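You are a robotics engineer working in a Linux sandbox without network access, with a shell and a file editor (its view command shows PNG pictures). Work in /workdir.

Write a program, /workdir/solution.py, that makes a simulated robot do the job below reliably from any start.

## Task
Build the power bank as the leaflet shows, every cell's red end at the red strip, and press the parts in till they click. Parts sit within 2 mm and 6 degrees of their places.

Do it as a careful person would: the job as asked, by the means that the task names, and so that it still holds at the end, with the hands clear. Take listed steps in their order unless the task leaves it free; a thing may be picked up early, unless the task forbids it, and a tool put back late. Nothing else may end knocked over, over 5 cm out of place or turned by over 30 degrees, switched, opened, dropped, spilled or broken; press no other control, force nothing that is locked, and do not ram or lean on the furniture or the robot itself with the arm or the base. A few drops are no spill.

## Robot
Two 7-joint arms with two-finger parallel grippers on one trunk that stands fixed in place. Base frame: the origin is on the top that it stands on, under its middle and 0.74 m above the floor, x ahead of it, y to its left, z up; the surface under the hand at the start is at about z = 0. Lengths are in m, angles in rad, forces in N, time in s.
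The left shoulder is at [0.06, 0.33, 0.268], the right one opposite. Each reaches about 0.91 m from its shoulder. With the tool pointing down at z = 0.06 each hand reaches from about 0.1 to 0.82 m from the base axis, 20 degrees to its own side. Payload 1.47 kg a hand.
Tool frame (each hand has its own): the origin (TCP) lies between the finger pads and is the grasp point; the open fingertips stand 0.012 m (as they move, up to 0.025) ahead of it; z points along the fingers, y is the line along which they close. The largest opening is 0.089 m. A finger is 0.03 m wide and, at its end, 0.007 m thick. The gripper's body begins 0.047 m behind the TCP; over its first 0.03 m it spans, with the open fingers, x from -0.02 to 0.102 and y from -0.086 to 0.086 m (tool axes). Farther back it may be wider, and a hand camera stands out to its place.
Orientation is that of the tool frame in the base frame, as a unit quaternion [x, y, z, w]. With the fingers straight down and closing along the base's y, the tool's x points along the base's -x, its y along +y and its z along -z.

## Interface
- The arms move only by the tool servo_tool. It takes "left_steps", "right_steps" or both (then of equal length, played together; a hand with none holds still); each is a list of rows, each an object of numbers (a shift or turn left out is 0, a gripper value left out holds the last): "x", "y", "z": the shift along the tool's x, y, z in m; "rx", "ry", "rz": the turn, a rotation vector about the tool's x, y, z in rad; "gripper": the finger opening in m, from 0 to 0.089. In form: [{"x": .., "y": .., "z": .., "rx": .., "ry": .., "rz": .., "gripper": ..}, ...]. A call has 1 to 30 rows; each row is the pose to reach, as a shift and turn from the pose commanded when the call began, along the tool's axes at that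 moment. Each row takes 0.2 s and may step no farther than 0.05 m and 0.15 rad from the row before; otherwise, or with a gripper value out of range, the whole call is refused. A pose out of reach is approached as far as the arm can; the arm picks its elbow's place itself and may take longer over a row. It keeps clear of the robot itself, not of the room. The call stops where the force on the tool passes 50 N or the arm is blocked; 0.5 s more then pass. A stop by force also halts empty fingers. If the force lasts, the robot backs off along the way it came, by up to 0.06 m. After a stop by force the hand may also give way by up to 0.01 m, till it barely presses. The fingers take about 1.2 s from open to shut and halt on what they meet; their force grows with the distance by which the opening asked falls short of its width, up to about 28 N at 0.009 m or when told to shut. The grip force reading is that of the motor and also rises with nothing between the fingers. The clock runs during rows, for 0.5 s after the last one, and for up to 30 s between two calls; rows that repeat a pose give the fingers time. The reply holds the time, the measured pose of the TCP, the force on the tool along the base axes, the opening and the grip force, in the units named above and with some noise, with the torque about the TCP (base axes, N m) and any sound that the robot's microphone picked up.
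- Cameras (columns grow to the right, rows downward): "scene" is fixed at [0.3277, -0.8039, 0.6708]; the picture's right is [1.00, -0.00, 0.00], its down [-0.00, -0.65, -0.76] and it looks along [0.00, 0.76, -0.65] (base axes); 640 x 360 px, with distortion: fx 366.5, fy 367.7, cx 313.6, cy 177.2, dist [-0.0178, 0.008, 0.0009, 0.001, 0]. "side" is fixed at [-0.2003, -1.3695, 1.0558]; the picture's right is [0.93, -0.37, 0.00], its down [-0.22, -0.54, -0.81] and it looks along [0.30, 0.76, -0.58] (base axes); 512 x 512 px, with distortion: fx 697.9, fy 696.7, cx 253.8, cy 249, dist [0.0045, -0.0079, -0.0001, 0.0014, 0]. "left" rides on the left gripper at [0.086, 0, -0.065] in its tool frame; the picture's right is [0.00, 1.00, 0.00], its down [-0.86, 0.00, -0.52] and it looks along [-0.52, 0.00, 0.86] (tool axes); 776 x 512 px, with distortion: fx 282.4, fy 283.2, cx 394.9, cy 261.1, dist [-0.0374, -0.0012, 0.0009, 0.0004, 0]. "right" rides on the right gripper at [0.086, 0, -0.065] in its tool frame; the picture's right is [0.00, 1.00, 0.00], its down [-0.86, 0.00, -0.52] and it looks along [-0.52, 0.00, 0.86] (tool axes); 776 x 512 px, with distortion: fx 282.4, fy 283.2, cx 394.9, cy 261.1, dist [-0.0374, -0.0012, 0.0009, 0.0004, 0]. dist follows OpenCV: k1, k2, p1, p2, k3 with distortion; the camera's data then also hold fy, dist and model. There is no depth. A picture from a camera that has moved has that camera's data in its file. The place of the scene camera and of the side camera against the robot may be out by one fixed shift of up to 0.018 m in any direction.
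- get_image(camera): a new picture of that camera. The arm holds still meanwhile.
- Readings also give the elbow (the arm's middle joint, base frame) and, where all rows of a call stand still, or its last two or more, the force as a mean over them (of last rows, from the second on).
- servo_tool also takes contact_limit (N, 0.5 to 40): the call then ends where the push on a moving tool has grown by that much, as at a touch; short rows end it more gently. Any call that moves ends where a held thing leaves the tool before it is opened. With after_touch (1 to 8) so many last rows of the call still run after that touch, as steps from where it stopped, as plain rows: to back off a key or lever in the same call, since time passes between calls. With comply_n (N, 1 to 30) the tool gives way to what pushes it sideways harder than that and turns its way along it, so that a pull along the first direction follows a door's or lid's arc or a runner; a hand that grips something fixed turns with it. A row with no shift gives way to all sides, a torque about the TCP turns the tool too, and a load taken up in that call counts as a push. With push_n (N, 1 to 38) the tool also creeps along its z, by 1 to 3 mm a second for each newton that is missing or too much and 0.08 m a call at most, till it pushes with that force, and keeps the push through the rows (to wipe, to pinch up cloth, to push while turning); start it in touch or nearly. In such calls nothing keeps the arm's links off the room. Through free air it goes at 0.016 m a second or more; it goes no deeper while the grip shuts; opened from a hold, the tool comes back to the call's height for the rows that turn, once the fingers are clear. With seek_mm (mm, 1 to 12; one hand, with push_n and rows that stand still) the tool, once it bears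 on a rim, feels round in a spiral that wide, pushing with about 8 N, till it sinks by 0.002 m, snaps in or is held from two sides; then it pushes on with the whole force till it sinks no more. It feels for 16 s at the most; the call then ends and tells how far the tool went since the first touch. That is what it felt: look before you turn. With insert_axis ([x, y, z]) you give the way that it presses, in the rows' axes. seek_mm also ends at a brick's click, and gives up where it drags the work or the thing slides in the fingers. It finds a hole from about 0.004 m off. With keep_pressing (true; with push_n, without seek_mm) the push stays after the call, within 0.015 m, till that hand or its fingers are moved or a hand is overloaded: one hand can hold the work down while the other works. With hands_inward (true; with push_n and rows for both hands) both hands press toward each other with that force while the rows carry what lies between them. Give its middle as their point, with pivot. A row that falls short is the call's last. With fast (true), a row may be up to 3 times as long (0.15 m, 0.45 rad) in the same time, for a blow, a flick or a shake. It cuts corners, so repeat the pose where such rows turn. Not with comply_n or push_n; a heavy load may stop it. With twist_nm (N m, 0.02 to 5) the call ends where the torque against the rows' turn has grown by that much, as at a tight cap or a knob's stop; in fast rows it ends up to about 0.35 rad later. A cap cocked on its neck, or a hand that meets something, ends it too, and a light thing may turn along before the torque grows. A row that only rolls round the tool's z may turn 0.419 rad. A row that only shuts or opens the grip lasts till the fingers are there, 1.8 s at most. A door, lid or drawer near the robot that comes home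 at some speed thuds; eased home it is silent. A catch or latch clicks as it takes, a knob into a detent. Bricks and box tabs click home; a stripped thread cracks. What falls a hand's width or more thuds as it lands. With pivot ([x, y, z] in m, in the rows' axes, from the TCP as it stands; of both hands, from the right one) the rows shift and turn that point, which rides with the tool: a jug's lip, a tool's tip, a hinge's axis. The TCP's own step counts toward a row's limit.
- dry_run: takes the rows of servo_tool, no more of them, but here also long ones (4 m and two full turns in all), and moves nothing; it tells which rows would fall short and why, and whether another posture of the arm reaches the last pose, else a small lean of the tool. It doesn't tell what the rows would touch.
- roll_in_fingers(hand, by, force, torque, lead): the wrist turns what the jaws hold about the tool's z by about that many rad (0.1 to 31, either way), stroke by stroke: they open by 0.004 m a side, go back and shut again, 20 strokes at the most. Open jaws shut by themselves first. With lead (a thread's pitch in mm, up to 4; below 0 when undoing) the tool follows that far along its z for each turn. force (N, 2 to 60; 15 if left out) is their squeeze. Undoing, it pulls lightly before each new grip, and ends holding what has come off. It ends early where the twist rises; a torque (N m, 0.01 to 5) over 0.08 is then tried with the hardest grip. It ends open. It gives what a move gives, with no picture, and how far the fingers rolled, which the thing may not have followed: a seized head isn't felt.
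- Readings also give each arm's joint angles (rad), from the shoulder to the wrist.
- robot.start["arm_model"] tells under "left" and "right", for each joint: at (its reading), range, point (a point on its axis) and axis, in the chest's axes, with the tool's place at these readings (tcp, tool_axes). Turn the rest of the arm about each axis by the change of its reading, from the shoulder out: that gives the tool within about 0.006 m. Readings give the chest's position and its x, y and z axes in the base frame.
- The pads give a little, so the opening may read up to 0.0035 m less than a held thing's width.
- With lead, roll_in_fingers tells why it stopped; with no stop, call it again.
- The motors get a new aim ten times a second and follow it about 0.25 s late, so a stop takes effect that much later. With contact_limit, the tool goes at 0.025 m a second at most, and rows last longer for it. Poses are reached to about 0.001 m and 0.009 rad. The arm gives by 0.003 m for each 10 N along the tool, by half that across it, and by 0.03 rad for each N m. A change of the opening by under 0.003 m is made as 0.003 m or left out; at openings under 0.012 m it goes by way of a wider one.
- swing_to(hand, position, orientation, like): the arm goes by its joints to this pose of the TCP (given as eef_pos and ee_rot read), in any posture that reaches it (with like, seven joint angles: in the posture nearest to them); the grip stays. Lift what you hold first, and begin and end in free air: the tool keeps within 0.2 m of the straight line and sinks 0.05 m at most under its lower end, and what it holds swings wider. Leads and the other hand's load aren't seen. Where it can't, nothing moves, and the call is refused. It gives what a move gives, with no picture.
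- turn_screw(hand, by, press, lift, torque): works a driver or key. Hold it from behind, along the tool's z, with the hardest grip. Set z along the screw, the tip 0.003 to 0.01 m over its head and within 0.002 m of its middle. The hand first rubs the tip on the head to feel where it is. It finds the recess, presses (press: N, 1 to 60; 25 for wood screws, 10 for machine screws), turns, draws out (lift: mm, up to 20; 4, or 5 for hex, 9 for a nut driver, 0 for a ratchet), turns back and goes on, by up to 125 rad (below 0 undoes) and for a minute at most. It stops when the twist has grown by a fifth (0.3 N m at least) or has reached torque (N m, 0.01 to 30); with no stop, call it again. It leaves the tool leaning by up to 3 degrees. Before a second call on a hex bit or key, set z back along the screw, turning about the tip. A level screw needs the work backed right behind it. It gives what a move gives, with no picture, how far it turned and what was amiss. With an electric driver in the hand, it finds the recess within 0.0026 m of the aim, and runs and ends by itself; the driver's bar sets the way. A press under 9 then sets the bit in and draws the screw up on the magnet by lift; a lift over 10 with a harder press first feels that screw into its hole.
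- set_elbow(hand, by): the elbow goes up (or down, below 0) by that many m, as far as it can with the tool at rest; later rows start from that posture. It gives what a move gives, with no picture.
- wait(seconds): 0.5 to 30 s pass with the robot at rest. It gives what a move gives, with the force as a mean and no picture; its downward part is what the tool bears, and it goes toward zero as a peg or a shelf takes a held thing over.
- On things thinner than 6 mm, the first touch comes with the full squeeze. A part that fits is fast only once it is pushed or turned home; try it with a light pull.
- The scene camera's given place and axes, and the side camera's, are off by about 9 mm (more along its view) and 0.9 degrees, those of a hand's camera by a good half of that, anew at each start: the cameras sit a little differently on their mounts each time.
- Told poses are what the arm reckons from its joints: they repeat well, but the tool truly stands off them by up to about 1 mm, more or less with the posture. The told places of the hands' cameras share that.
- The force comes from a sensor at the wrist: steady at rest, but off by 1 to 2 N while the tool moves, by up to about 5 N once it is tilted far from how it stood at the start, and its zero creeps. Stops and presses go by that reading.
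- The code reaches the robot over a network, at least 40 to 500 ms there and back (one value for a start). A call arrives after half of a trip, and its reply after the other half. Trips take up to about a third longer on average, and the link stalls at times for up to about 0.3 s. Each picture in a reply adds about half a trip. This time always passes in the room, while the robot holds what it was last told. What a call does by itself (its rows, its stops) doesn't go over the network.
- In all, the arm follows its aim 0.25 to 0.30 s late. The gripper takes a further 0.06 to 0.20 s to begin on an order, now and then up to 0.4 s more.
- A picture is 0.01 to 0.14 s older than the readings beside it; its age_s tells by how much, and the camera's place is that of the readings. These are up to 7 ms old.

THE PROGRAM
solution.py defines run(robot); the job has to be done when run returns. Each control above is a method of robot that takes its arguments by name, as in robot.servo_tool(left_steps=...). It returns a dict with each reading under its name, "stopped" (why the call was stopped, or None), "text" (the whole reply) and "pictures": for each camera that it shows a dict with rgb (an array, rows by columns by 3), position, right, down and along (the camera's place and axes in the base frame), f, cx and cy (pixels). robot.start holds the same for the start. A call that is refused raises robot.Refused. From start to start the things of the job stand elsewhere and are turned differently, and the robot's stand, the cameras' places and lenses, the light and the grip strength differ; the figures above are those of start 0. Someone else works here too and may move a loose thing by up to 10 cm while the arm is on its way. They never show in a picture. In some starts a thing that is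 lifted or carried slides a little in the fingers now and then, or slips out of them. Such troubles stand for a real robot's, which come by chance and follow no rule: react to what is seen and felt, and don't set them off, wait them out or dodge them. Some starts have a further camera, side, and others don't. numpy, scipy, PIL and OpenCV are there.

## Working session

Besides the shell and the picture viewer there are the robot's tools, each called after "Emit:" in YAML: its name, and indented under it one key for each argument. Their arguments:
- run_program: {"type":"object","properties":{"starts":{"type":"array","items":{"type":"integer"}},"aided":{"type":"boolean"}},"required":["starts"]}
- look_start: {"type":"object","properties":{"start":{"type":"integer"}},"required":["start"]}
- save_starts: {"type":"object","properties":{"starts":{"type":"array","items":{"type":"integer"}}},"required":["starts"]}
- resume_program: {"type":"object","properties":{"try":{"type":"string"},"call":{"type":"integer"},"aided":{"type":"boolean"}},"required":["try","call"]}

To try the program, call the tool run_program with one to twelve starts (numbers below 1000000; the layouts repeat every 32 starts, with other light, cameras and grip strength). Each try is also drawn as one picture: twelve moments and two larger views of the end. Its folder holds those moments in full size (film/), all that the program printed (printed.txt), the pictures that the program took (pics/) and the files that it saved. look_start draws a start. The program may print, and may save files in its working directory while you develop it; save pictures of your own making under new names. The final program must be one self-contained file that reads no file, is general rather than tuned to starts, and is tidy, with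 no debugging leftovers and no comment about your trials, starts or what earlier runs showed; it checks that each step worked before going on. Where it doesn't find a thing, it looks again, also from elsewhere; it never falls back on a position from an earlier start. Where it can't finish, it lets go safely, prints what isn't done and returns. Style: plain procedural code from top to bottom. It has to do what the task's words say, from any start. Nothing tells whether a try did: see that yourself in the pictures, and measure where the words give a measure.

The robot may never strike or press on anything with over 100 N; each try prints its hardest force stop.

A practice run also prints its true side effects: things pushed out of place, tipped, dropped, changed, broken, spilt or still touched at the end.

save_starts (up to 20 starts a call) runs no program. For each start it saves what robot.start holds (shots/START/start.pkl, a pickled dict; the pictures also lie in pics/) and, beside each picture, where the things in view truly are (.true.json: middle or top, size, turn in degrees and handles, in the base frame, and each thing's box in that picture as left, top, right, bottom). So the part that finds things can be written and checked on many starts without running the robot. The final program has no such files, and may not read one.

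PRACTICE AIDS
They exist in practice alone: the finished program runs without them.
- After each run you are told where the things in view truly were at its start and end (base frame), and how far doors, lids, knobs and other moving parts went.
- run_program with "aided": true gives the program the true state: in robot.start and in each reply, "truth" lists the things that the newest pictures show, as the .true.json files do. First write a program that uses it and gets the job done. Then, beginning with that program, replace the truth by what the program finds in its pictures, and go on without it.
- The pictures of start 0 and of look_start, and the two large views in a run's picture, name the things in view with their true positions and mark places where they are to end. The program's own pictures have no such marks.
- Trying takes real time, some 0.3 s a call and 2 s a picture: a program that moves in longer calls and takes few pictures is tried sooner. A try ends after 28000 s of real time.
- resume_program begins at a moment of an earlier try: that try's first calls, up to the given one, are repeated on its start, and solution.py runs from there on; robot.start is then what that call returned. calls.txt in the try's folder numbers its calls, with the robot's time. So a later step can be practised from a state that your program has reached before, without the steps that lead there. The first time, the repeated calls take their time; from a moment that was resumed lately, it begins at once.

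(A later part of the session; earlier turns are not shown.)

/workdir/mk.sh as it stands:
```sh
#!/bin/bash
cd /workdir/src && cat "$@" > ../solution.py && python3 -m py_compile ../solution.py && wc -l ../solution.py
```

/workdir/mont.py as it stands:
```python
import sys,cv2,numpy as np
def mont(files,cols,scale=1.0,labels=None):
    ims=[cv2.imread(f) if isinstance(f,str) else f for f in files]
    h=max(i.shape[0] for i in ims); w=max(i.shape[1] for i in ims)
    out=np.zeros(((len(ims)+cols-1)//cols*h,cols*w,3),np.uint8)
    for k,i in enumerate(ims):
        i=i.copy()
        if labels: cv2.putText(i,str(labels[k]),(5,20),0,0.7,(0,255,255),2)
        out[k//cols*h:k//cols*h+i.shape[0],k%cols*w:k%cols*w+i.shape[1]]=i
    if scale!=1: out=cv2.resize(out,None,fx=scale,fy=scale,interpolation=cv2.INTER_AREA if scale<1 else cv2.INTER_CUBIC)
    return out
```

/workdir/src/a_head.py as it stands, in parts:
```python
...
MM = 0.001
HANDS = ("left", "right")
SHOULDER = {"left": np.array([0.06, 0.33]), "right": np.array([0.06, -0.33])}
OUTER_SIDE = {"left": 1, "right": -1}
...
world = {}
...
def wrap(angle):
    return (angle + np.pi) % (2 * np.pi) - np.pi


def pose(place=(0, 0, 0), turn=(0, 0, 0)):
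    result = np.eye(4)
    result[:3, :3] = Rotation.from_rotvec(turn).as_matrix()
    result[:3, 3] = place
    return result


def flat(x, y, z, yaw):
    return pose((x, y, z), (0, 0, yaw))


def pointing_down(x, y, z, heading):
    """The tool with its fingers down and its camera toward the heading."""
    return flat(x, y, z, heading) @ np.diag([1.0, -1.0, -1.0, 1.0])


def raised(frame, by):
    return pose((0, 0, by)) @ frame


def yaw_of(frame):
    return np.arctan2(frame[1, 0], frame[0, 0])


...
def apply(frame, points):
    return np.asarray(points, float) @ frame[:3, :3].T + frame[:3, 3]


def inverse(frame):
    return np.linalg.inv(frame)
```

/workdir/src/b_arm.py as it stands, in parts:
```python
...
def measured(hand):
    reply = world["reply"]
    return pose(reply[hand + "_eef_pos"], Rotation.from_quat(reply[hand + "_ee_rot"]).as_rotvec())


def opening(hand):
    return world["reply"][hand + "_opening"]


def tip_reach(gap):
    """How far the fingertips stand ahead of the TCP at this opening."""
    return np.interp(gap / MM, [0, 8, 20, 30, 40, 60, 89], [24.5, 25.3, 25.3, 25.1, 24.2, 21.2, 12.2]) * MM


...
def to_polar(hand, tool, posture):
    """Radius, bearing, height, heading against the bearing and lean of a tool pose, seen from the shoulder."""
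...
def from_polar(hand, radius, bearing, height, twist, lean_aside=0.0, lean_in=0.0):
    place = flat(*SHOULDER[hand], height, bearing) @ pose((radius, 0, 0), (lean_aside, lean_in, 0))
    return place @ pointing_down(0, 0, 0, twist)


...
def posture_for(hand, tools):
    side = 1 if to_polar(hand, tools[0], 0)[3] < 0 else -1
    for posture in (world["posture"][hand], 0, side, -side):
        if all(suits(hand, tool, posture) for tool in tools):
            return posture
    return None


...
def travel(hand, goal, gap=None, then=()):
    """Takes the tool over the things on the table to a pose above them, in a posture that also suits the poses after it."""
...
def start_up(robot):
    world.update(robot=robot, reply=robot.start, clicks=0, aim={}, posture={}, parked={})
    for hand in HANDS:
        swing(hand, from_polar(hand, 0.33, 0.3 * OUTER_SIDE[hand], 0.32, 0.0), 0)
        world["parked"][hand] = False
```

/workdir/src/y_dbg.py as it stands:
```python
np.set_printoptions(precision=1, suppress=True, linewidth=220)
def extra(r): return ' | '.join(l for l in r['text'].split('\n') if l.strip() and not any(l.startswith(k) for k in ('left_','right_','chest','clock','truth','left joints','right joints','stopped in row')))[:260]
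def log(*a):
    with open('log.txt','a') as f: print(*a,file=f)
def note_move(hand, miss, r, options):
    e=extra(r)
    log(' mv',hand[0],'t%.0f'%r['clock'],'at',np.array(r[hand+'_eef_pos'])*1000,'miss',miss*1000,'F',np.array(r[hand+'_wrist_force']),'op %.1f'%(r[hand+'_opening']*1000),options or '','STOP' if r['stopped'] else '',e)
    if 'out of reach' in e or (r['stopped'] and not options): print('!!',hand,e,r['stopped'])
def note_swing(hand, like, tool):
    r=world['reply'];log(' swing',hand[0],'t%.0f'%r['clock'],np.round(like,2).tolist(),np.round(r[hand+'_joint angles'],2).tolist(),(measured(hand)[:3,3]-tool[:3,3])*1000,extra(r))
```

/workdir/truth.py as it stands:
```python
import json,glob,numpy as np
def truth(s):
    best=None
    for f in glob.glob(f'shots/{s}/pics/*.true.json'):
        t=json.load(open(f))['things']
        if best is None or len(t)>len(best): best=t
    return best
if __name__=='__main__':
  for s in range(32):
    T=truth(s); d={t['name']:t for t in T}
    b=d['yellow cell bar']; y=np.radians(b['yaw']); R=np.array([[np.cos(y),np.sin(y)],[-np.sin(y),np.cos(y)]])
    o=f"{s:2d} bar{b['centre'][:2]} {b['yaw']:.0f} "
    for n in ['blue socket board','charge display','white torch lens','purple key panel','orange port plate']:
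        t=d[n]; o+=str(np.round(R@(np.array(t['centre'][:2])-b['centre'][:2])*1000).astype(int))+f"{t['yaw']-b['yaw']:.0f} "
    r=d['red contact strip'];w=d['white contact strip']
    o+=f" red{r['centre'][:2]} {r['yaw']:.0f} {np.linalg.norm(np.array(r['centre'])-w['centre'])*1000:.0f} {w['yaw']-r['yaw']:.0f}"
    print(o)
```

View /workdir/v/col.png

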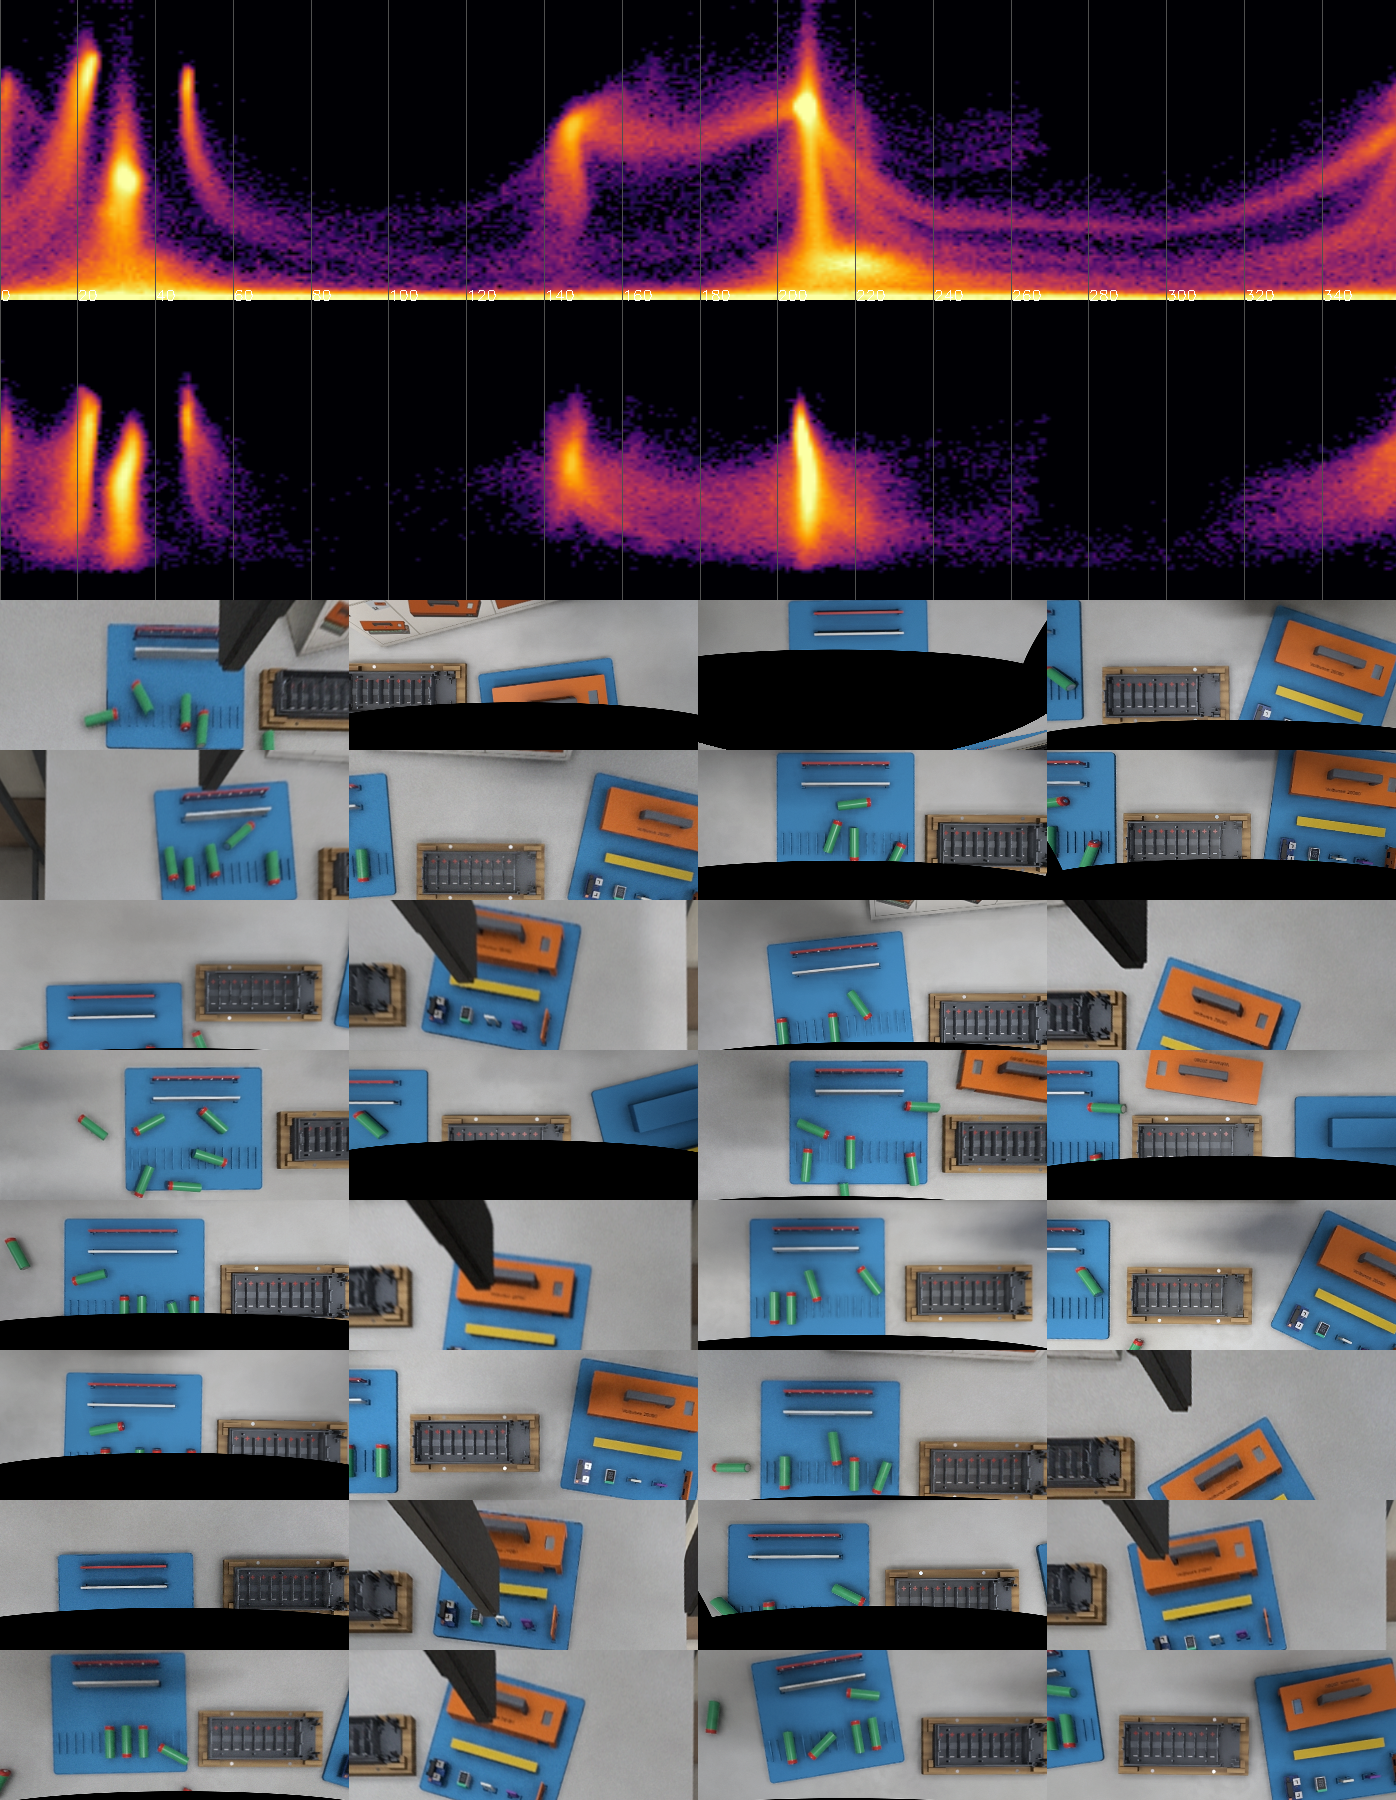

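```bash
cd /workdir/src && cat > c_see.py <<'E'
# ---------------------------------------------------------------- pictures

# Hue and its tolerance in degrees, least and most saturation, least and most brightness against the table.
PAINTS = {
    "red": (355, 13, 0.33, 2, 0.15, 9),
    "orange": (20, 9, 0.55, 2, 0.2, 9),
    "wood": (32, 12, 0.2, 0.62, 0.2, 9),
    "yellow": (51, 11, 0.35, 2, 0.3, 9),
    "green": (147, 25, 0.25, 2, 0.2, 9),
    "purple": (265, 25, 0.38, 2, 0.15, 9),
    "navy": (226, 11, 0.35, 2, 0.1, 0.65),
    "white": (0, 999, -1, 0.3, 0.65, 9),
    "dark": (0, 999, -1, 0.4, -1, 0.6),
}


def share_of(paint, colours):
    """How much each pixel looks like the paint, from 0 to 1."""
    middle, tolerance, *limits = PAINTS[paint]
    hue, saturation, brightness = cv2.split(cv2.cvtColor(colours, cv2.COLOR_RGB2HSV))
    margins = [(tolerance - np.abs((hue - middle + 180) % 360 - 180)) / (0.6 * tolerance),
               (saturation - limits[0]) / 0.15, (limits[1] - saturation) / 0.15,
               (brightness - limits[2]) / 0.15, (limits[3] - brightness) / 0.15]
    return np.clip(np.min(margins, axis=0) + 0.5, 0, 1)


def take_view(hand):
    world["reply"] = world["robot"].get_image(camera=hand)
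    picture = world["reply"]["pictures"][hand]
    told = np.eye(4)
    told[:3] = np.column_stack([picture[key] for key in ("right", "down", "along", "position")])
    return {"hand": hand, "rgb": picture["rgb"], "told": told, "tool": measured(hand), "gap": opening(hand),
            "focal": np.array([picture["f"], picture["fy"]]), "centre": np.array([picture["cx"], picture["cy"]]),
            "dist": np.array(picture["dist"], float)}


def colours_of(view):
    return view["rgb"].astype(np.float32) / world["table colour"][view["hand"]]


def camera_of(view):
    mount = world["mount"][view["hand"]]
    return view["told"] @ pose(mount[:3], mount[3:])


def project(view, points, camera=None):
    local = apply(inverse(camera_of(view) if camera is None else camera), points)
    x, y = (np.clip(local[..., k] / np.maximum(local[..., 2], 1e-4), -1.8, 1.8) for k in (0, 1))
    k1, k2, p1, p2, k3 = view["dist"]
    square = x * x + y * y
    gain = 1 + square * (k1 + square * (k2 + square * k3))
    bent = np.stack([x * gain + 2 * p1 * x * y + p2 * (square + 2 * x * x),
                     y * gain + 2 * p2 * x * y + p1 * (square + 2 * y * y)], -1)
    return bent * view["focal"] + view["centre"]


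def sample(image, pixels):
    return cv2.remap(image, pixels.astype(np.float32), None, cv2.INTER_LINEAR)


def corners(xs, ys, zs):
    return np.array([(x, y, z) for x in xs for y in ys for z in zs], float)


def blot(mask, view, points):
    cv2.fillConvexPoly(mask, cv2.convexHull(np.round(project(view, points)).astype(np.int32)), 0)


def unhidden(view, margin=1.5 * MM):
    """1 where the picture shows the room, 0 where it shows the gripper."""
    mask = np.ones(view["rgb"].shape[:2], np.float32)
    inner, tip, wide = view["gap"] / 2 - margin, tip_reach(view["gap"]) + margin, 0.015 + margin
    for side in (-1, 1):
        outer = inner + 2 * margin
        finger = np.r_[corners((-wide, wide), (side * inner, side * (outer + 0.008)), [tip]),
                       corners((-wide, wide), (side * inner, side * (outer + 0.014)), [tip - 0.04])]
        knuckle = corners((-wide, wide), (side * inner, side * (outer + 0.03)), (tip - 0.036, tip - 0.07))
        blot(mask, view, apply(view["tool"], finger))
        blot(mask, view, apply(view["tool"], knuckle))
    blot(mask, view, apply(view["tool"], corners([0.03], (-0.07, 0, 0.07), (-0.044 + margin, -0.07))))
    return mask


def grid(frame, half_size, step):
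    xs, ys = (np.arange(-round(half / step), round(half / step) + 1) * step for half in half_size)
    return apply(frame, np.stack([*np.meshgrid(xs, ys), np.zeros((len(ys), len(xs)))], -1))


def table_colour(views):
    """The table is grey and fills most of the working area: that gives a camera's colour cast and brightness."""
    points = grid(flat(0.28, 0, 0, 0), (0.2, 0.5), 0.008)
    pixels = [sample(view["rgb"], project(view, points))[sample(unhidden(view, 0.008), project(view, points)) > 0.9]
              for view in views]
    logs = np.log(np.concatenate(pixels) + 1.0)
    logs = logs[logs.min(1) > np.log(45)]
    tint = logs - logs.mean(1, keepdims=True)
    cast = np.zeros(3)
    for tolerance in (0.25, 0.12, 0.06):
        near = np.abs(tint - cast).max(1) < tolerance
        cast = np.median(tint[near], axis=0)
    return np.exp(cast + np.median(logs[near].mean(1))).astype(np.float32)


def paint_maps(views, points, paints):
    """The share of each paint at the points, as a mean over the views that counts near and steep ones most."""
    sums, total = np.zeros((len(paints), *points.shape[:2]), np.float32), 1e-3
    for view in views:
        pixels, offset = project(view, points), camera_of(view)[:3, 3] - points
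        weight = sample(unhidden(view, 0.004), pixels) * (offset[..., 2] / (offset ** 2).sum(-1)) ** 2
        colours = sample(colours_of(view), pixels)
        sums += [weight * share_of(paint, colours) for paint in paints]
        total = total + weight
    return (sums / total).astype(np.float32)


def find(name, views, middle, half_size, yaws=None, count=1, taken=()):
    """Slides and turns the thing's top view over the table; gives the best (score, pose) pairs."""
    thing = THINGS[name]
    step, patches = thing["grain"] * MM, thing["top view"]
    paints = sorted({patch[0] for patch in patches})
    outline = np.array(thing["half size"][:2]) + 2.5 * thing["grain"]
    extent = np.hypot(*outline) * MM
    points = grid(flat(*middle, thing["rest height"] * MM, 0), np.add(half_size, extent), step)
    maps = paint_maps(views, points, paints)
    for other, place in taken:
        maps *= (np.abs(apply(inverse(place), points)[..., :2]) / MM > np.add(THINGS[other]["half size"][:2], 3)).any(-1)
    if yaws is None:
        yaws = np.linspace(-np.pi, np.pi, 8 * int(np.clip(0.5 * extent / step, 4, 15)), endpoint=False)
    best, best_yaw = np.full(points.shape[:2], -9.0), np.zeros(points.shape[:2])
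    for yaw in yaws:
        local = grid(flat(0, 0, 0, -yaw), (extent, extent), step)[..., :2] / MM
        box = lambda half, centre=(0, 0): np.clip((half - np.abs(local - centre)) / thing["grain"] + 0.5, 0, 1).prod(-1)
        score = 0
        for paint, shares in zip(paints, maps):
            shape = np.zeros(local.shape[:2])
            for patch_paint, half, centre in patches:
                shape += box(half, centre) * ((patch_paint == paint) - shape)
            kernel = (2 * shape - box(outline)) / shape.sum() / len(paints)
            score = score + cv2.filter2D(shares, -1, kernel.astype(np.float32), borderType=cv2.BORDER_CONSTANT)
        best_yaw[score > best] = yaw
        best = np.maximum(best, score)
    best[(np.abs(points[..., :2] - middle) > half_size).any(-1)] = -9
    found = []
    while len(found) < count and best.max() > thing["least score"]:
        at = np.unravel_index(best.argmax(), best.shape)
        found.append((best[at], flat(*points[at], best_yaw[at])))
        local = np.abs(apply(inverse(found[-1][1]), points)[..., :2]) / MM
        best[(local < outline + 2).all(-1)] = -9
    return found


E
cat > d_case.py <<'E'
# ---------------------------------------------------------------- the case

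BAYS = [-93.0 + 21.4 * k for k in range(8)]
# Printed marks on the case's floor and the screws of its jig, in mm in the case's frame.
MARKS = ([("plus", x, 22, 15) for x in BAYS] + [("minus", x, -22, 15) for x in BAYS]
         + [("screw", x, y, 13) for x in (-60, 60) for y in (-51, 51)])
MARK_PLACES = np.array([mark[1:] for mark in MARKS]) * MM


def sight_marks(view, case, reach, clear):
    """Looks for the marks near where this pose of the case has them; gives their numbers and pixels."""
    step = 0.4 * MM
    plane = raised(case, 0.015)
    points = grid(plane, (0.125, 0.08), step)
    pixels = project(view, points)
    logs, seen = np.log(sample(colours_of(view), pixels) + 0.06), sample(clear, pixels)
    x, y = np.abs(grid(np.eye(4), (5.6 * MM, 5.6 * MM), step)[..., :2] / MM).transpose(2, 0, 1)
    stroke = np.clip(np.minimum(4.1 - x, 1.1 - y) / 0.4 + 0.5, 0, 1)
    looks = {"plus": (logs[..., 0] - logs[..., 1], np.maximum(stroke, stroke.T)),
             "minus": (logs.mean(-1), stroke[6:-6]),
             "screw": (logs[..., 2], np.clip((3.5 - np.hypot(x, y)) / 0.4 + 0.5, 0, 1))}
    matches = {}
    for kind, (channel, shape) in looks.items():
        shape = cv2.GaussianBlur(shape.astype(np.float32), (0, 0), 1.0)
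        match = np.nan_to_num(cv2.matchTemplate(channel, shape, cv2.TM_CCOEFF_NORMED))
        match = np.pad(match, [(size // 2, size // 2) for size in shape.shape])
        matches[kind] = np.clip(match, 0, 1) * (cv2.erode(seen, np.ones((21, 21))) > 0.9)
    eye = apply(inverse(plane), camera_of(view)[:3, 3])
    rays = MARK_PLACES - [0, 0, 0.015] - eye
    expected = np.round((eye - rays * eye[2] / rays[:, 2:])[:, 1::-1] / step).astype(int) + np.array(seen.shape) // 2
    window = lambda image, at, half: image[at[0] - half:at[0] + half + 1, at[1] - half:at[1] + half + 1]
    peak = lambda image: np.array(np.unravel_index(image.argmax(), image.shape)) - image.shape[0] // 2
    votes = {kind: cv2.dilate(match ** 4, np.ones((7, 7))) + 0.1 * match ** 4 for kind, match in matches.items()}
    expected += peak(sum(window(votes[mark[0]], at, int(reach / step)) for mark, at in zip(MARKS, expected)))
    numbers, places = [], []
    for number, (mark, at) in enumerate(zip(MARKS, expected)):
        near = window(matches[mark[0]], at + peak(window(matches[mark[0]], at, 7)), 1)
        if near[1, 1] > 0.78 and near[1, 1] == near.max() and near.min() > 0:
            at = at + peak(window(matches[mark[0]], at, 7))
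            fine = [0.5 * (a - c) / (a - 2 * b + c - 1e-9) for a, b, c in (near[1], near[:, 1])]
            numbers.append(number)
            places.append(points[at[0], at[1]] + plane[:3, :2] @ fine * step)
    return numbers, project(view, np.reshape(places, (-1, 3)))


def fit_case(view, case, reach, clear=None):
    """The pose of the case as this one view has it, and the marks that agree with it."""
    clear = unhidden(view) if clear is None else clear
    numbers, pixels = sight_marks(view, case, reach, clear)
    moved = lambda change: case @ pose(change[:3], change[3:])
    misses = lambda change: project(view, apply(moved(change), MARK_PLACES[numbers])) - pixels
    doubt = np.array([2, 2, 0.12, 0.4, 0.4, 6]) * reach
    change = least_squares(lambda x: np.r_[misses(x).ravel() / 0.3, x / doubt], np.zeros(6), loss="soft_l1", x_scale=doubt).x
    good = np.linalg.norm(misses(change), axis=1) < 1.2
    return moved(change), np.array(numbers, int)[good], pixels[good]


def calibrate(hand, sightings, case):
    """Solves for the camera's true place on its mount and for the case; each view may be a little off besides."""
    def misses(x):
        places, result = apply(flat(x[6], x[7], 0, x[8]), MARK_PLACES), [x[:3] / 0.01, x[3:6] / 0.01]
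        for (view, numbers, pixels), slack in zip(sightings, x[9:].reshape(-1, 6)):
            camera = view["told"] @ pose(x[:3] + slack[:3], x[3:6] + slack[3:])
            result += [(project(view, places[numbers], camera) - pixels).ravel() / 0.2, slack[:3] / 0.0004, slack[3:] / 0.001]
        return np.concatenate(result)

    first = np.r_[world["mount"][hand], case[:2, 3], yaw_of(case), np.zeros(6 * len(sightings))]
    x = least_squares(misses, first, loss="soft_l1", x_scale=MM).x
    world["mount"][hand] = x[:6]
    return flat(x[6], x[7], 0, x[8])


E
cat > k_things.py <<'E'
# Each thing's frame lies in the middle of its top face; all in mm. "top view" lists painted patches
# (paint, half size, centre), later ones on top; "rest height" is that of the top face before the work.
THINGS = {
    "jig": {"half size": (126, 57), "rest height": 13, "grain": 3, "least score": 0.2,
            "top view": [("wood", (126, 57), (0, 0)), ("dark", (110, 42), (0, 0))]},
    "red strip": {"half size": (85, 2), "rest height": 21, "grain": 2, "least score": 0.15,
                  "top view": [("red", (85, 2), (0, 0))]},
    "white strip": {"half size": (85, 2), "rest height": 21, "grain": 2, "least score": 0.15,
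                    "top view": [("white", (85, 2), (0, 0))]},
    "board": {"half size": (14, 25), "rest height": 22, "grain": 1.5, "least score": 0.05,
              "top view": [("navy", (14, 25), (0, 0)), ("white", (6.4, 6.5), (7.6, 12.9)), ("white", (6.4, 6.5), (7.6, -12.9))]},
    "display": {"half size": (9, 14), "rest height": 18, "grain": 1.5, "least score": 0.05,
                "top view": [("white", (9, 14), (0, 0)), ("dark", (7, 10), (0, 1)), ("green", (9, 1.5), (0, -12.5))]},
    "plate": {"half size": (1.5, 29), "rest height": 23, "grain": 1.5, "least score": 0.05,
              "top view": [("orange", (1.5, 29), (0, 0))]},
    "lens": {"half size": (10, 2), "rest height": 23, "grain": 1.5, "least score": 0.05,
             "top view": [("white", (10, 2), (0, 0))]},
    "key": {"half size": (10, 2), "rest height": 23, "grain": 1.5, "least score": 0.05,
            "top view": [("purple", (10, 2), (0, 0))]},
    "cell": {"half size": (9.2, 32.5), "rest height": 12, "grain": 2, "least score": 0.2,
             "top view": [("green", (9.2, 32.5), (0, 0)), ("red", (9.2, 5), (0, 27.5))]},
    "bar": {"half size": (88, 9), "rest height": 17, "grain": 2.5, "least score": 0.3,
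            "top view": [("yellow", (88, 9), (0, 0))]},
    "cover": {"half size": (110, 42), "rest height": 21, "grain": 3, "least score": 0.3,
              "top view": [("orange", (110, 42), (0, 0)), ("", (45, 10), (0, 0)), ("", (9, 13.5), (83.5, 0))]},
}


E
cd .. && cat > off.py <<'E'
import glob,json,re,os,sys,time,pickle
for f in ('a_head','k_things','b_arm','c_see','d_case','e_fit'):
    if os.path.exists(f'/workdir/src/{f}.py'): exec(open(f'/workdir/src/{f}.py').read())
from mont import mont
from truth import truth
np.set_printoptions(precision=1,suppress=True,linewidth=220)
NOM=np.eye(4);_a=np.radians(31.0)
def load(f,gap=.0888):
    p=json.load(open(f[:-4]+'.json'));hand='left' if 'left' in os.path.basename(f) else 'right'
    told=np.eye(4);told[:3]=np.column_stack([p[k] for k in ('right','down','along','position')])
    return dict(hand=hand,rgb=cv2.imread(f)[:,:,::-1].copy(),told=told,tool=told@inverse(NOM),gap=gap,focal=np.array([p['f'],p['fy']]),centre=np.array([p['cx'],p['cy']]),dist=np.array(p['dist'],float),file=f)
_s=pickle.load(open('/workdir/shots/7/start.pkl','rb'));_p=_s['pictures']['right']
_t=np.eye(4);_t[:3]=np.column_stack([_p[k] for k in ('right','down','along','position')])
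NOM=inverse(pose(_s['right_eef_pos'],Rotation.from_quat(_s['right_ee_rot']).as_rotvec()))@_t
def pics(d): return [f for f in sorted(glob.glob(d+'/pics/*t.png')) if '000_' not in f]
def bgr(v): return np.ascontiguousarray(v['rgb'][...,::-1])
E
cat > t1.py <<'E'
from off import *
print(NOM.round(4).tolist())
ims=[]
for s in (24,25):
    V=[load(f) for f in pics(f'runs/016_start{s}')]
    world.update(mount={h:np.zeros(6) for h in HANDS});world['table colour']={h:table_colour([v for v in V if v['hand']==h]) for h in HANDS}
    print(world['table colour'])
    for n in THINGS:
        t=time.process_time();r=find(n,V,(.25,0),(.28,.8),count=9 if n=='cell' else 2)
        print(n,'%.1fs'%(time.process_time()-t),[(round(float(a),2),*np.round(T[:2,3]*1000).astype(int).tolist(),round(np.degrees(yaw_of(T)))) for a,T in r])
world['mount']['right']=pickle.load(open('e7.pkl','rb'))[:6] if not isinstance(pickle.load(open('e7.pkl','rb')),dict) else 0
print(world['mount'])
for f,g in (('runs/007_start7/pics/000_right.png',.0888),('runs/010_start7/pics/079_right.png',.05),('runs/010_start7/pics/149_right.png',.003),('runs/010_start7/pics/119_right.png',.028)):
    v=load(f,g);m=unhidden(v);i=bgr(v);i=np.clip(i.astype(int)*1.5+20,0,255).astype(np.uint8)
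    cv2.drawContours(i,cv2.findContours((m<.5).astype(np.uint8),1,1)[0],-1,(0,0,255));ims.append(i)
cv2.imwrite('v/m1.png',mont(ims,2))
E
python3 t1.py
```

```text
[[-0.001, -0.8549, -0.5188, 0.0862], [1.0, -0.0004, -0.0013, -0.0007], [0.0009, -0.5188, 0.8549, -0.065], [0.0, 0.0, 0.0, 1.0]]
{'left': array([186.2, 177.1, 165. ], dtype=float32), 'right': array([147.4, 143.1, 136.6], dtype=float32)}
jig 1.9s [(0.66, 322, 282, -90), (0.32, -29, -3, -3)]
red strip 1.6s [(0.38, 488, 586, -96), (0.16, 478, 494, -96)]
white strip 1.5s [(0.28, 450, 596, -96)]
board 3.0s []
display 2.6s [(0.07, 190, 26, -109)]
plate 1.7s [(0.18, 157, -119, -106)]
lens 0.8s [(0.23, 442, 524, -90), (0.21, 282, 370, -90)]
key 0.8s []
cell 1.9s [(0.61, 328, 680, -108), (0.58, 250, 728, 59), (0.56, 346, 728, -99), (0.53, 330, 560, -94), (0.52, 344, 592, 81), (0.51, 196, 596, -14), (0.27, 120, 450, 72), (0.22, 208, 326, -104), (0.22, 328, 662, -72)]
bar 1.1s [(0.68, 238, -30, -108), (0.31, 210, -122, -105)]Traceback (most recent call last):
  File "/workdir/t1.py", line 9, in <module>
    t=time.process_time();r=find(n,V,(.25,0),(.28,.8),count=9 if n=='cell' else 2)
                            ~~~~^^^^^^^^^^^^^^^^^^^^^^^^^^^^^^^^^^^^^^^^^^^^^^^^^^
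  File "<string>", line 124, in find
  File "<string>", line 111, in paint_maps
  File "<string>", line 19, in share_of
KeyError: ''
```

```bash
cd /workdir && cat > t2.py <<'E'
from off import *
ims=[];lab=[]
for f in pics('runs/010_start7'):
    n=os.path.basename(f)[:3]
    if n in ('012','022','044','054','079','084','088','110','114','119','140','144','149','169','174','178','198','203','207','218'):
        i=cv2.imread(f)[90:450,240:550];ims.append(i);lab.append(n)
cv2.imwrite('v/m1.png',mont(ims,5,1.25,lab))
E
python3 t2.py; sed -n '/^def run/,$p' runs/010_start7/solution.py | head -5; sed -n '/^def pick/,/^def run/p' runs/010_start7/solution.py | head -70
```

```text
def run(robot):
    init(robot)
    reset('right',[.25,-.5,.25],-.7)
    reset('left',[.35,.3,.2],-1.0)
    for name,src,y in (('red c',[.476,.271],35.2),('white c',[.436,.271],-35.2)):
```

View /workdir/v/m1.png

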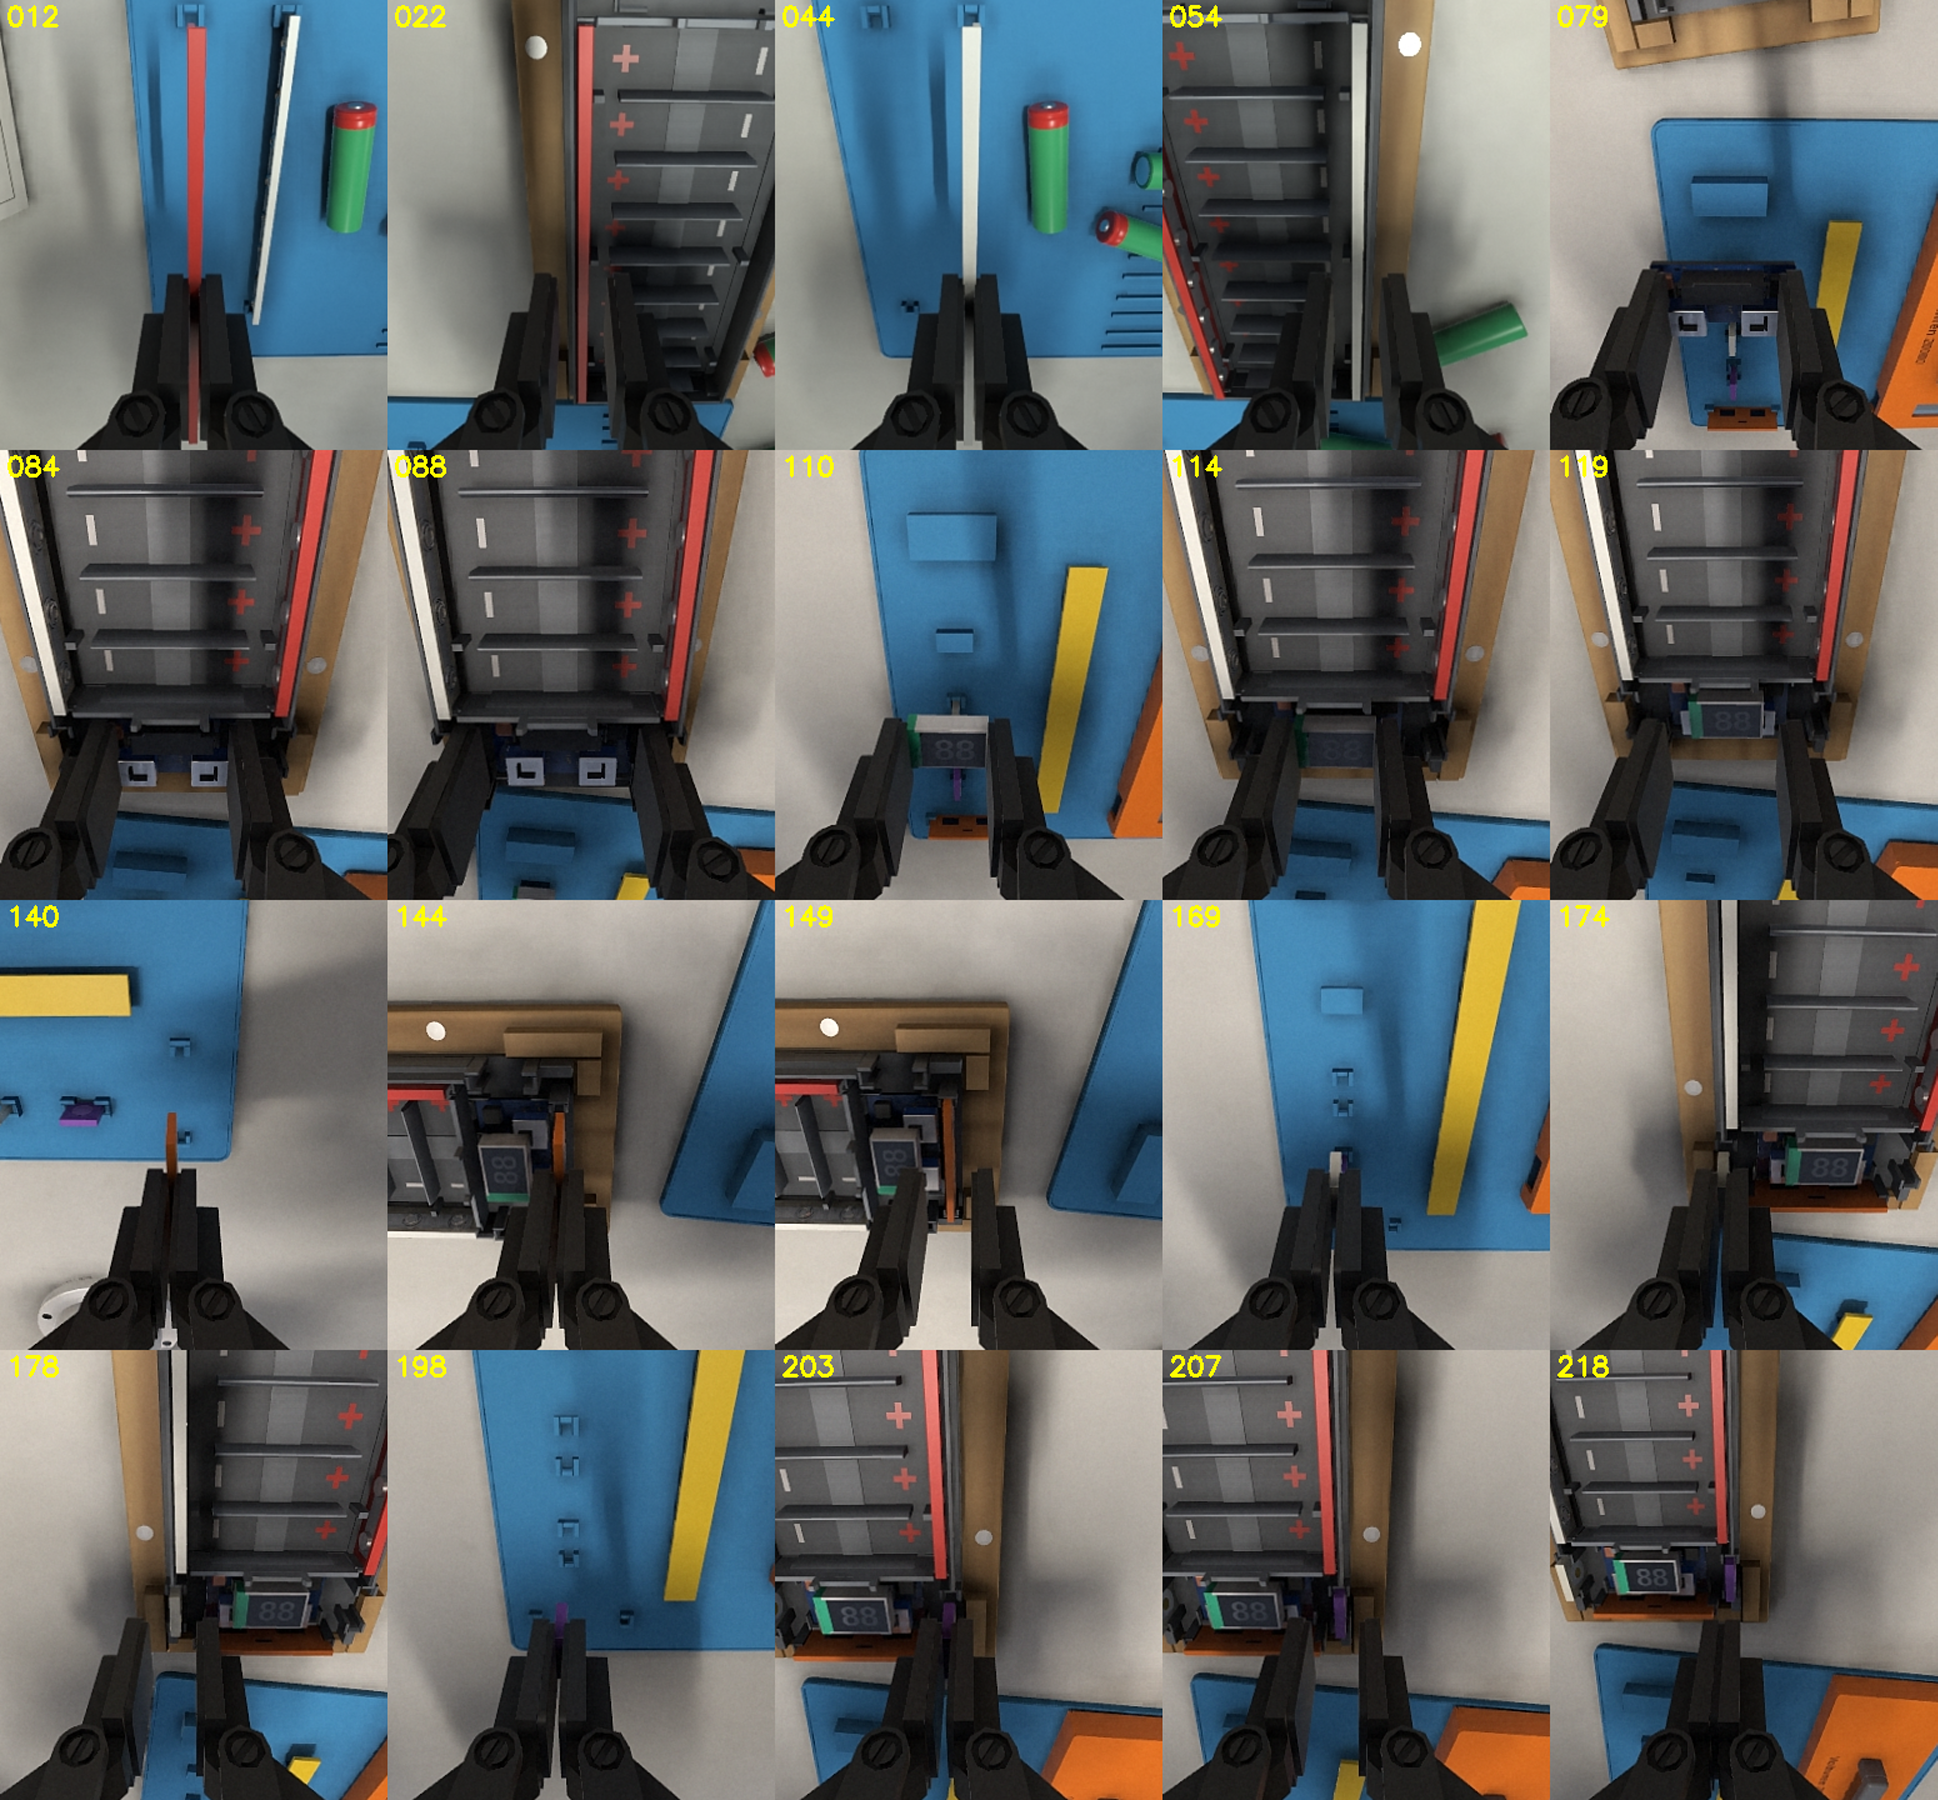

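```bash
cd /workdir/src && df -h /workdir | tail -1 && python3 - <<'E'
s=open('c_see.py').read()
s=s.replace('paints = sorted({patch[0] for patch in patches})','paints = sorted({patch[0] for patch in patches} & set(PAINTS))')
open('c_see.py','w').write(s)
E
cat > f_plan.py <<'E'
# ---------------------------------------------------------------- looking round

def survey(hands, bearings, height=0.32):
    views = []
    for hand in hands:
        for bearing in sorted(bearings, key=lambda bearing: -bearing if world["parked"][hand] else bearing):
            travel(hand, from_polar(hand, 0.33, bearing * OUTER_SIDE[hand], height, 0.0, lean_in=-0.1), 0.089)
            views.append(take_view(hand))
    return views


def look_at_case(hand, jig):
    """Views the case from all sides, which also calibrates this hand's camera; gives the case's pose or None."""
    radius, bearing = to_polar(hand, pointing_down(*jig[:3, 3], 0), 0)[:2]
    sightings, case = [], None
    for twist, height in ((0.0, 0.2), (-2.3, 0.13), (-0.8, 0.11), (0.8, 0.13), (2.3, 0.11)):
        travel(hand, from_polar(hand, np.clip(radius, 0.26, 0.66), bearing, height, twist), 0.089)
        view = take_view(hand)
        if case is None:
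            seen = find("jig", [view], jig[:2, 3], (0.03, 0.03), yaw_of(jig) + np.radians(np.arange(-6, 7)))
            guesses = [flat(*place[:2, 3], 0, yaw_of(place) + turn) for _, place in seen for turn in (0, np.pi)]
        else:
            guesses = [case]
        fits = [fit_case(view, fit_case(view, guess, 0.014)[0], 0.003) for guess in guesses]
        for place, numbers, pixels in sorted(fits, key=lambda fit: -len(fit[1]))[:1]:
            if len(numbers) >= 9:
                sightings.append((view, numbers, pixels))
                case = calibrate(hand, sightings, place)
    note("case", hand, [len(s[1]) for s in sightings], world["mount"][hand] * 1000, None if case is None else np.r_[case[:2, 3] * 1000, np.degrees(yaw_of(case))])
    return case if len(sightings) >= 3 else None


E
cat >> y_dbg.py <<'E'
import pickle
def note(*a): print(*a);log(*a)
_VIEWS=[];_take=take_view;TAG=['']
def take_view(hand):
    v=_take(hand);d={k:x for k,x in v.items() if k!='rgb'};d['tag']=TAG[0];d['truth']=world['reply'].get('truth');d['mount']=world['mount'][hand].copy()
    _VIEWS.append(d);pickle.dump(_VIEWS,open('views.pkl','wb'));log(' view',len(_VIEWS)-1,hand,TAG[0]);return v
E
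cat > t_data.py <<'E'
NAMES={'red c':'red strip','white c':'white strip','blue':'board','charge':'display','orange':'plate','white t':'lens','purple':'key','green':'cell','yellow':'bar'}
def run(robot):
    start_up(robot);world['mount']={h:np.zeros(6) for h in HANDS};TAG[0]='survey'
    V=survey(HANDS,(-1.1,-0.35,0.4,1.2))
    world['table colour']={h:table_colour([v for v in V if v['hand']==h]) for h in HANDS}
    jig=find('jig',V,(.28,0),(.2,.5))[0][1];TAG[0]='case'
    for h in HANDS[::-1]: look_at_case(h,jig)
    T=max((d['truth'] for d in _VIEWS),key=len);todo=[]
    for t in T:
        n=[v for k,v in NAMES.items() if t['name'].startswith(k)][0]
        todo.append((n,flat(*t['centre'],np.radians(t['yaw']))))
    cells=sorted([t for t in todo if t[0]=='cell'],key=lambda t:min(np.linalg.norm(t[1][:2,3]-SHOULDER[h]) for h in HANDS))
    todo=[t for t in todo if t[0]!='cell']+cells[:1]+cells[-2:]
    todo+=[('cover',T) for _,T in find('cover',V,(.28,0),(.25,.8))]
    todo.sort(key=lambda t:-t[1][1,3])
    for n,P in todo:
        h=min(HANDS,key=lambda h:np.linalg.norm(P[:2,3]-SHOULDER[h]))
        r,b=to_polar(h,pointing_down(*P[:3,3],0),0)[:2]
        hd=yaw_of(P)+(np.pi/2 if n in('cell','plate') or r<.16 else 0)
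        tw=wrap(2*(hd-b))/2
        if P[0,3]+.11*np.cos(tw+b)>.52: tw=wrap(tw+np.pi)
        tw=np.clip(tw,-2.5,2.5)
        lean=np.clip((.19-r)/.25,0,.35)
        A=from_polar(h,r,b,.03,tw,lean_in=lean)@pose((0,0,-.085 if n!='cover' else -.12))
        Bs=[A@pose(d) for d in ((-.07,0,0),(0,.06,0),(0,-.06,0))]
        B=[B for B in Bs if to_polar(h,B,0)[0]>=min(.2,to_polar(h,A,0)[0]) and posture_for(h,[B,A]) is not None][:1]
        TAG[0]=n
        for X in B+[A]:
            if travel(h,X,.06,then=[A]): take_view(h)
            else: note('no travel',n,r,tw)
E
../mk.sh a_head.py k_things.py b_arm.py c_see.py d_case.py f_plan.py y_dbg.py t_data.py
```

```text
/dev/vda        252G  1.9G   80G   3% /
557 ../solution.py
```

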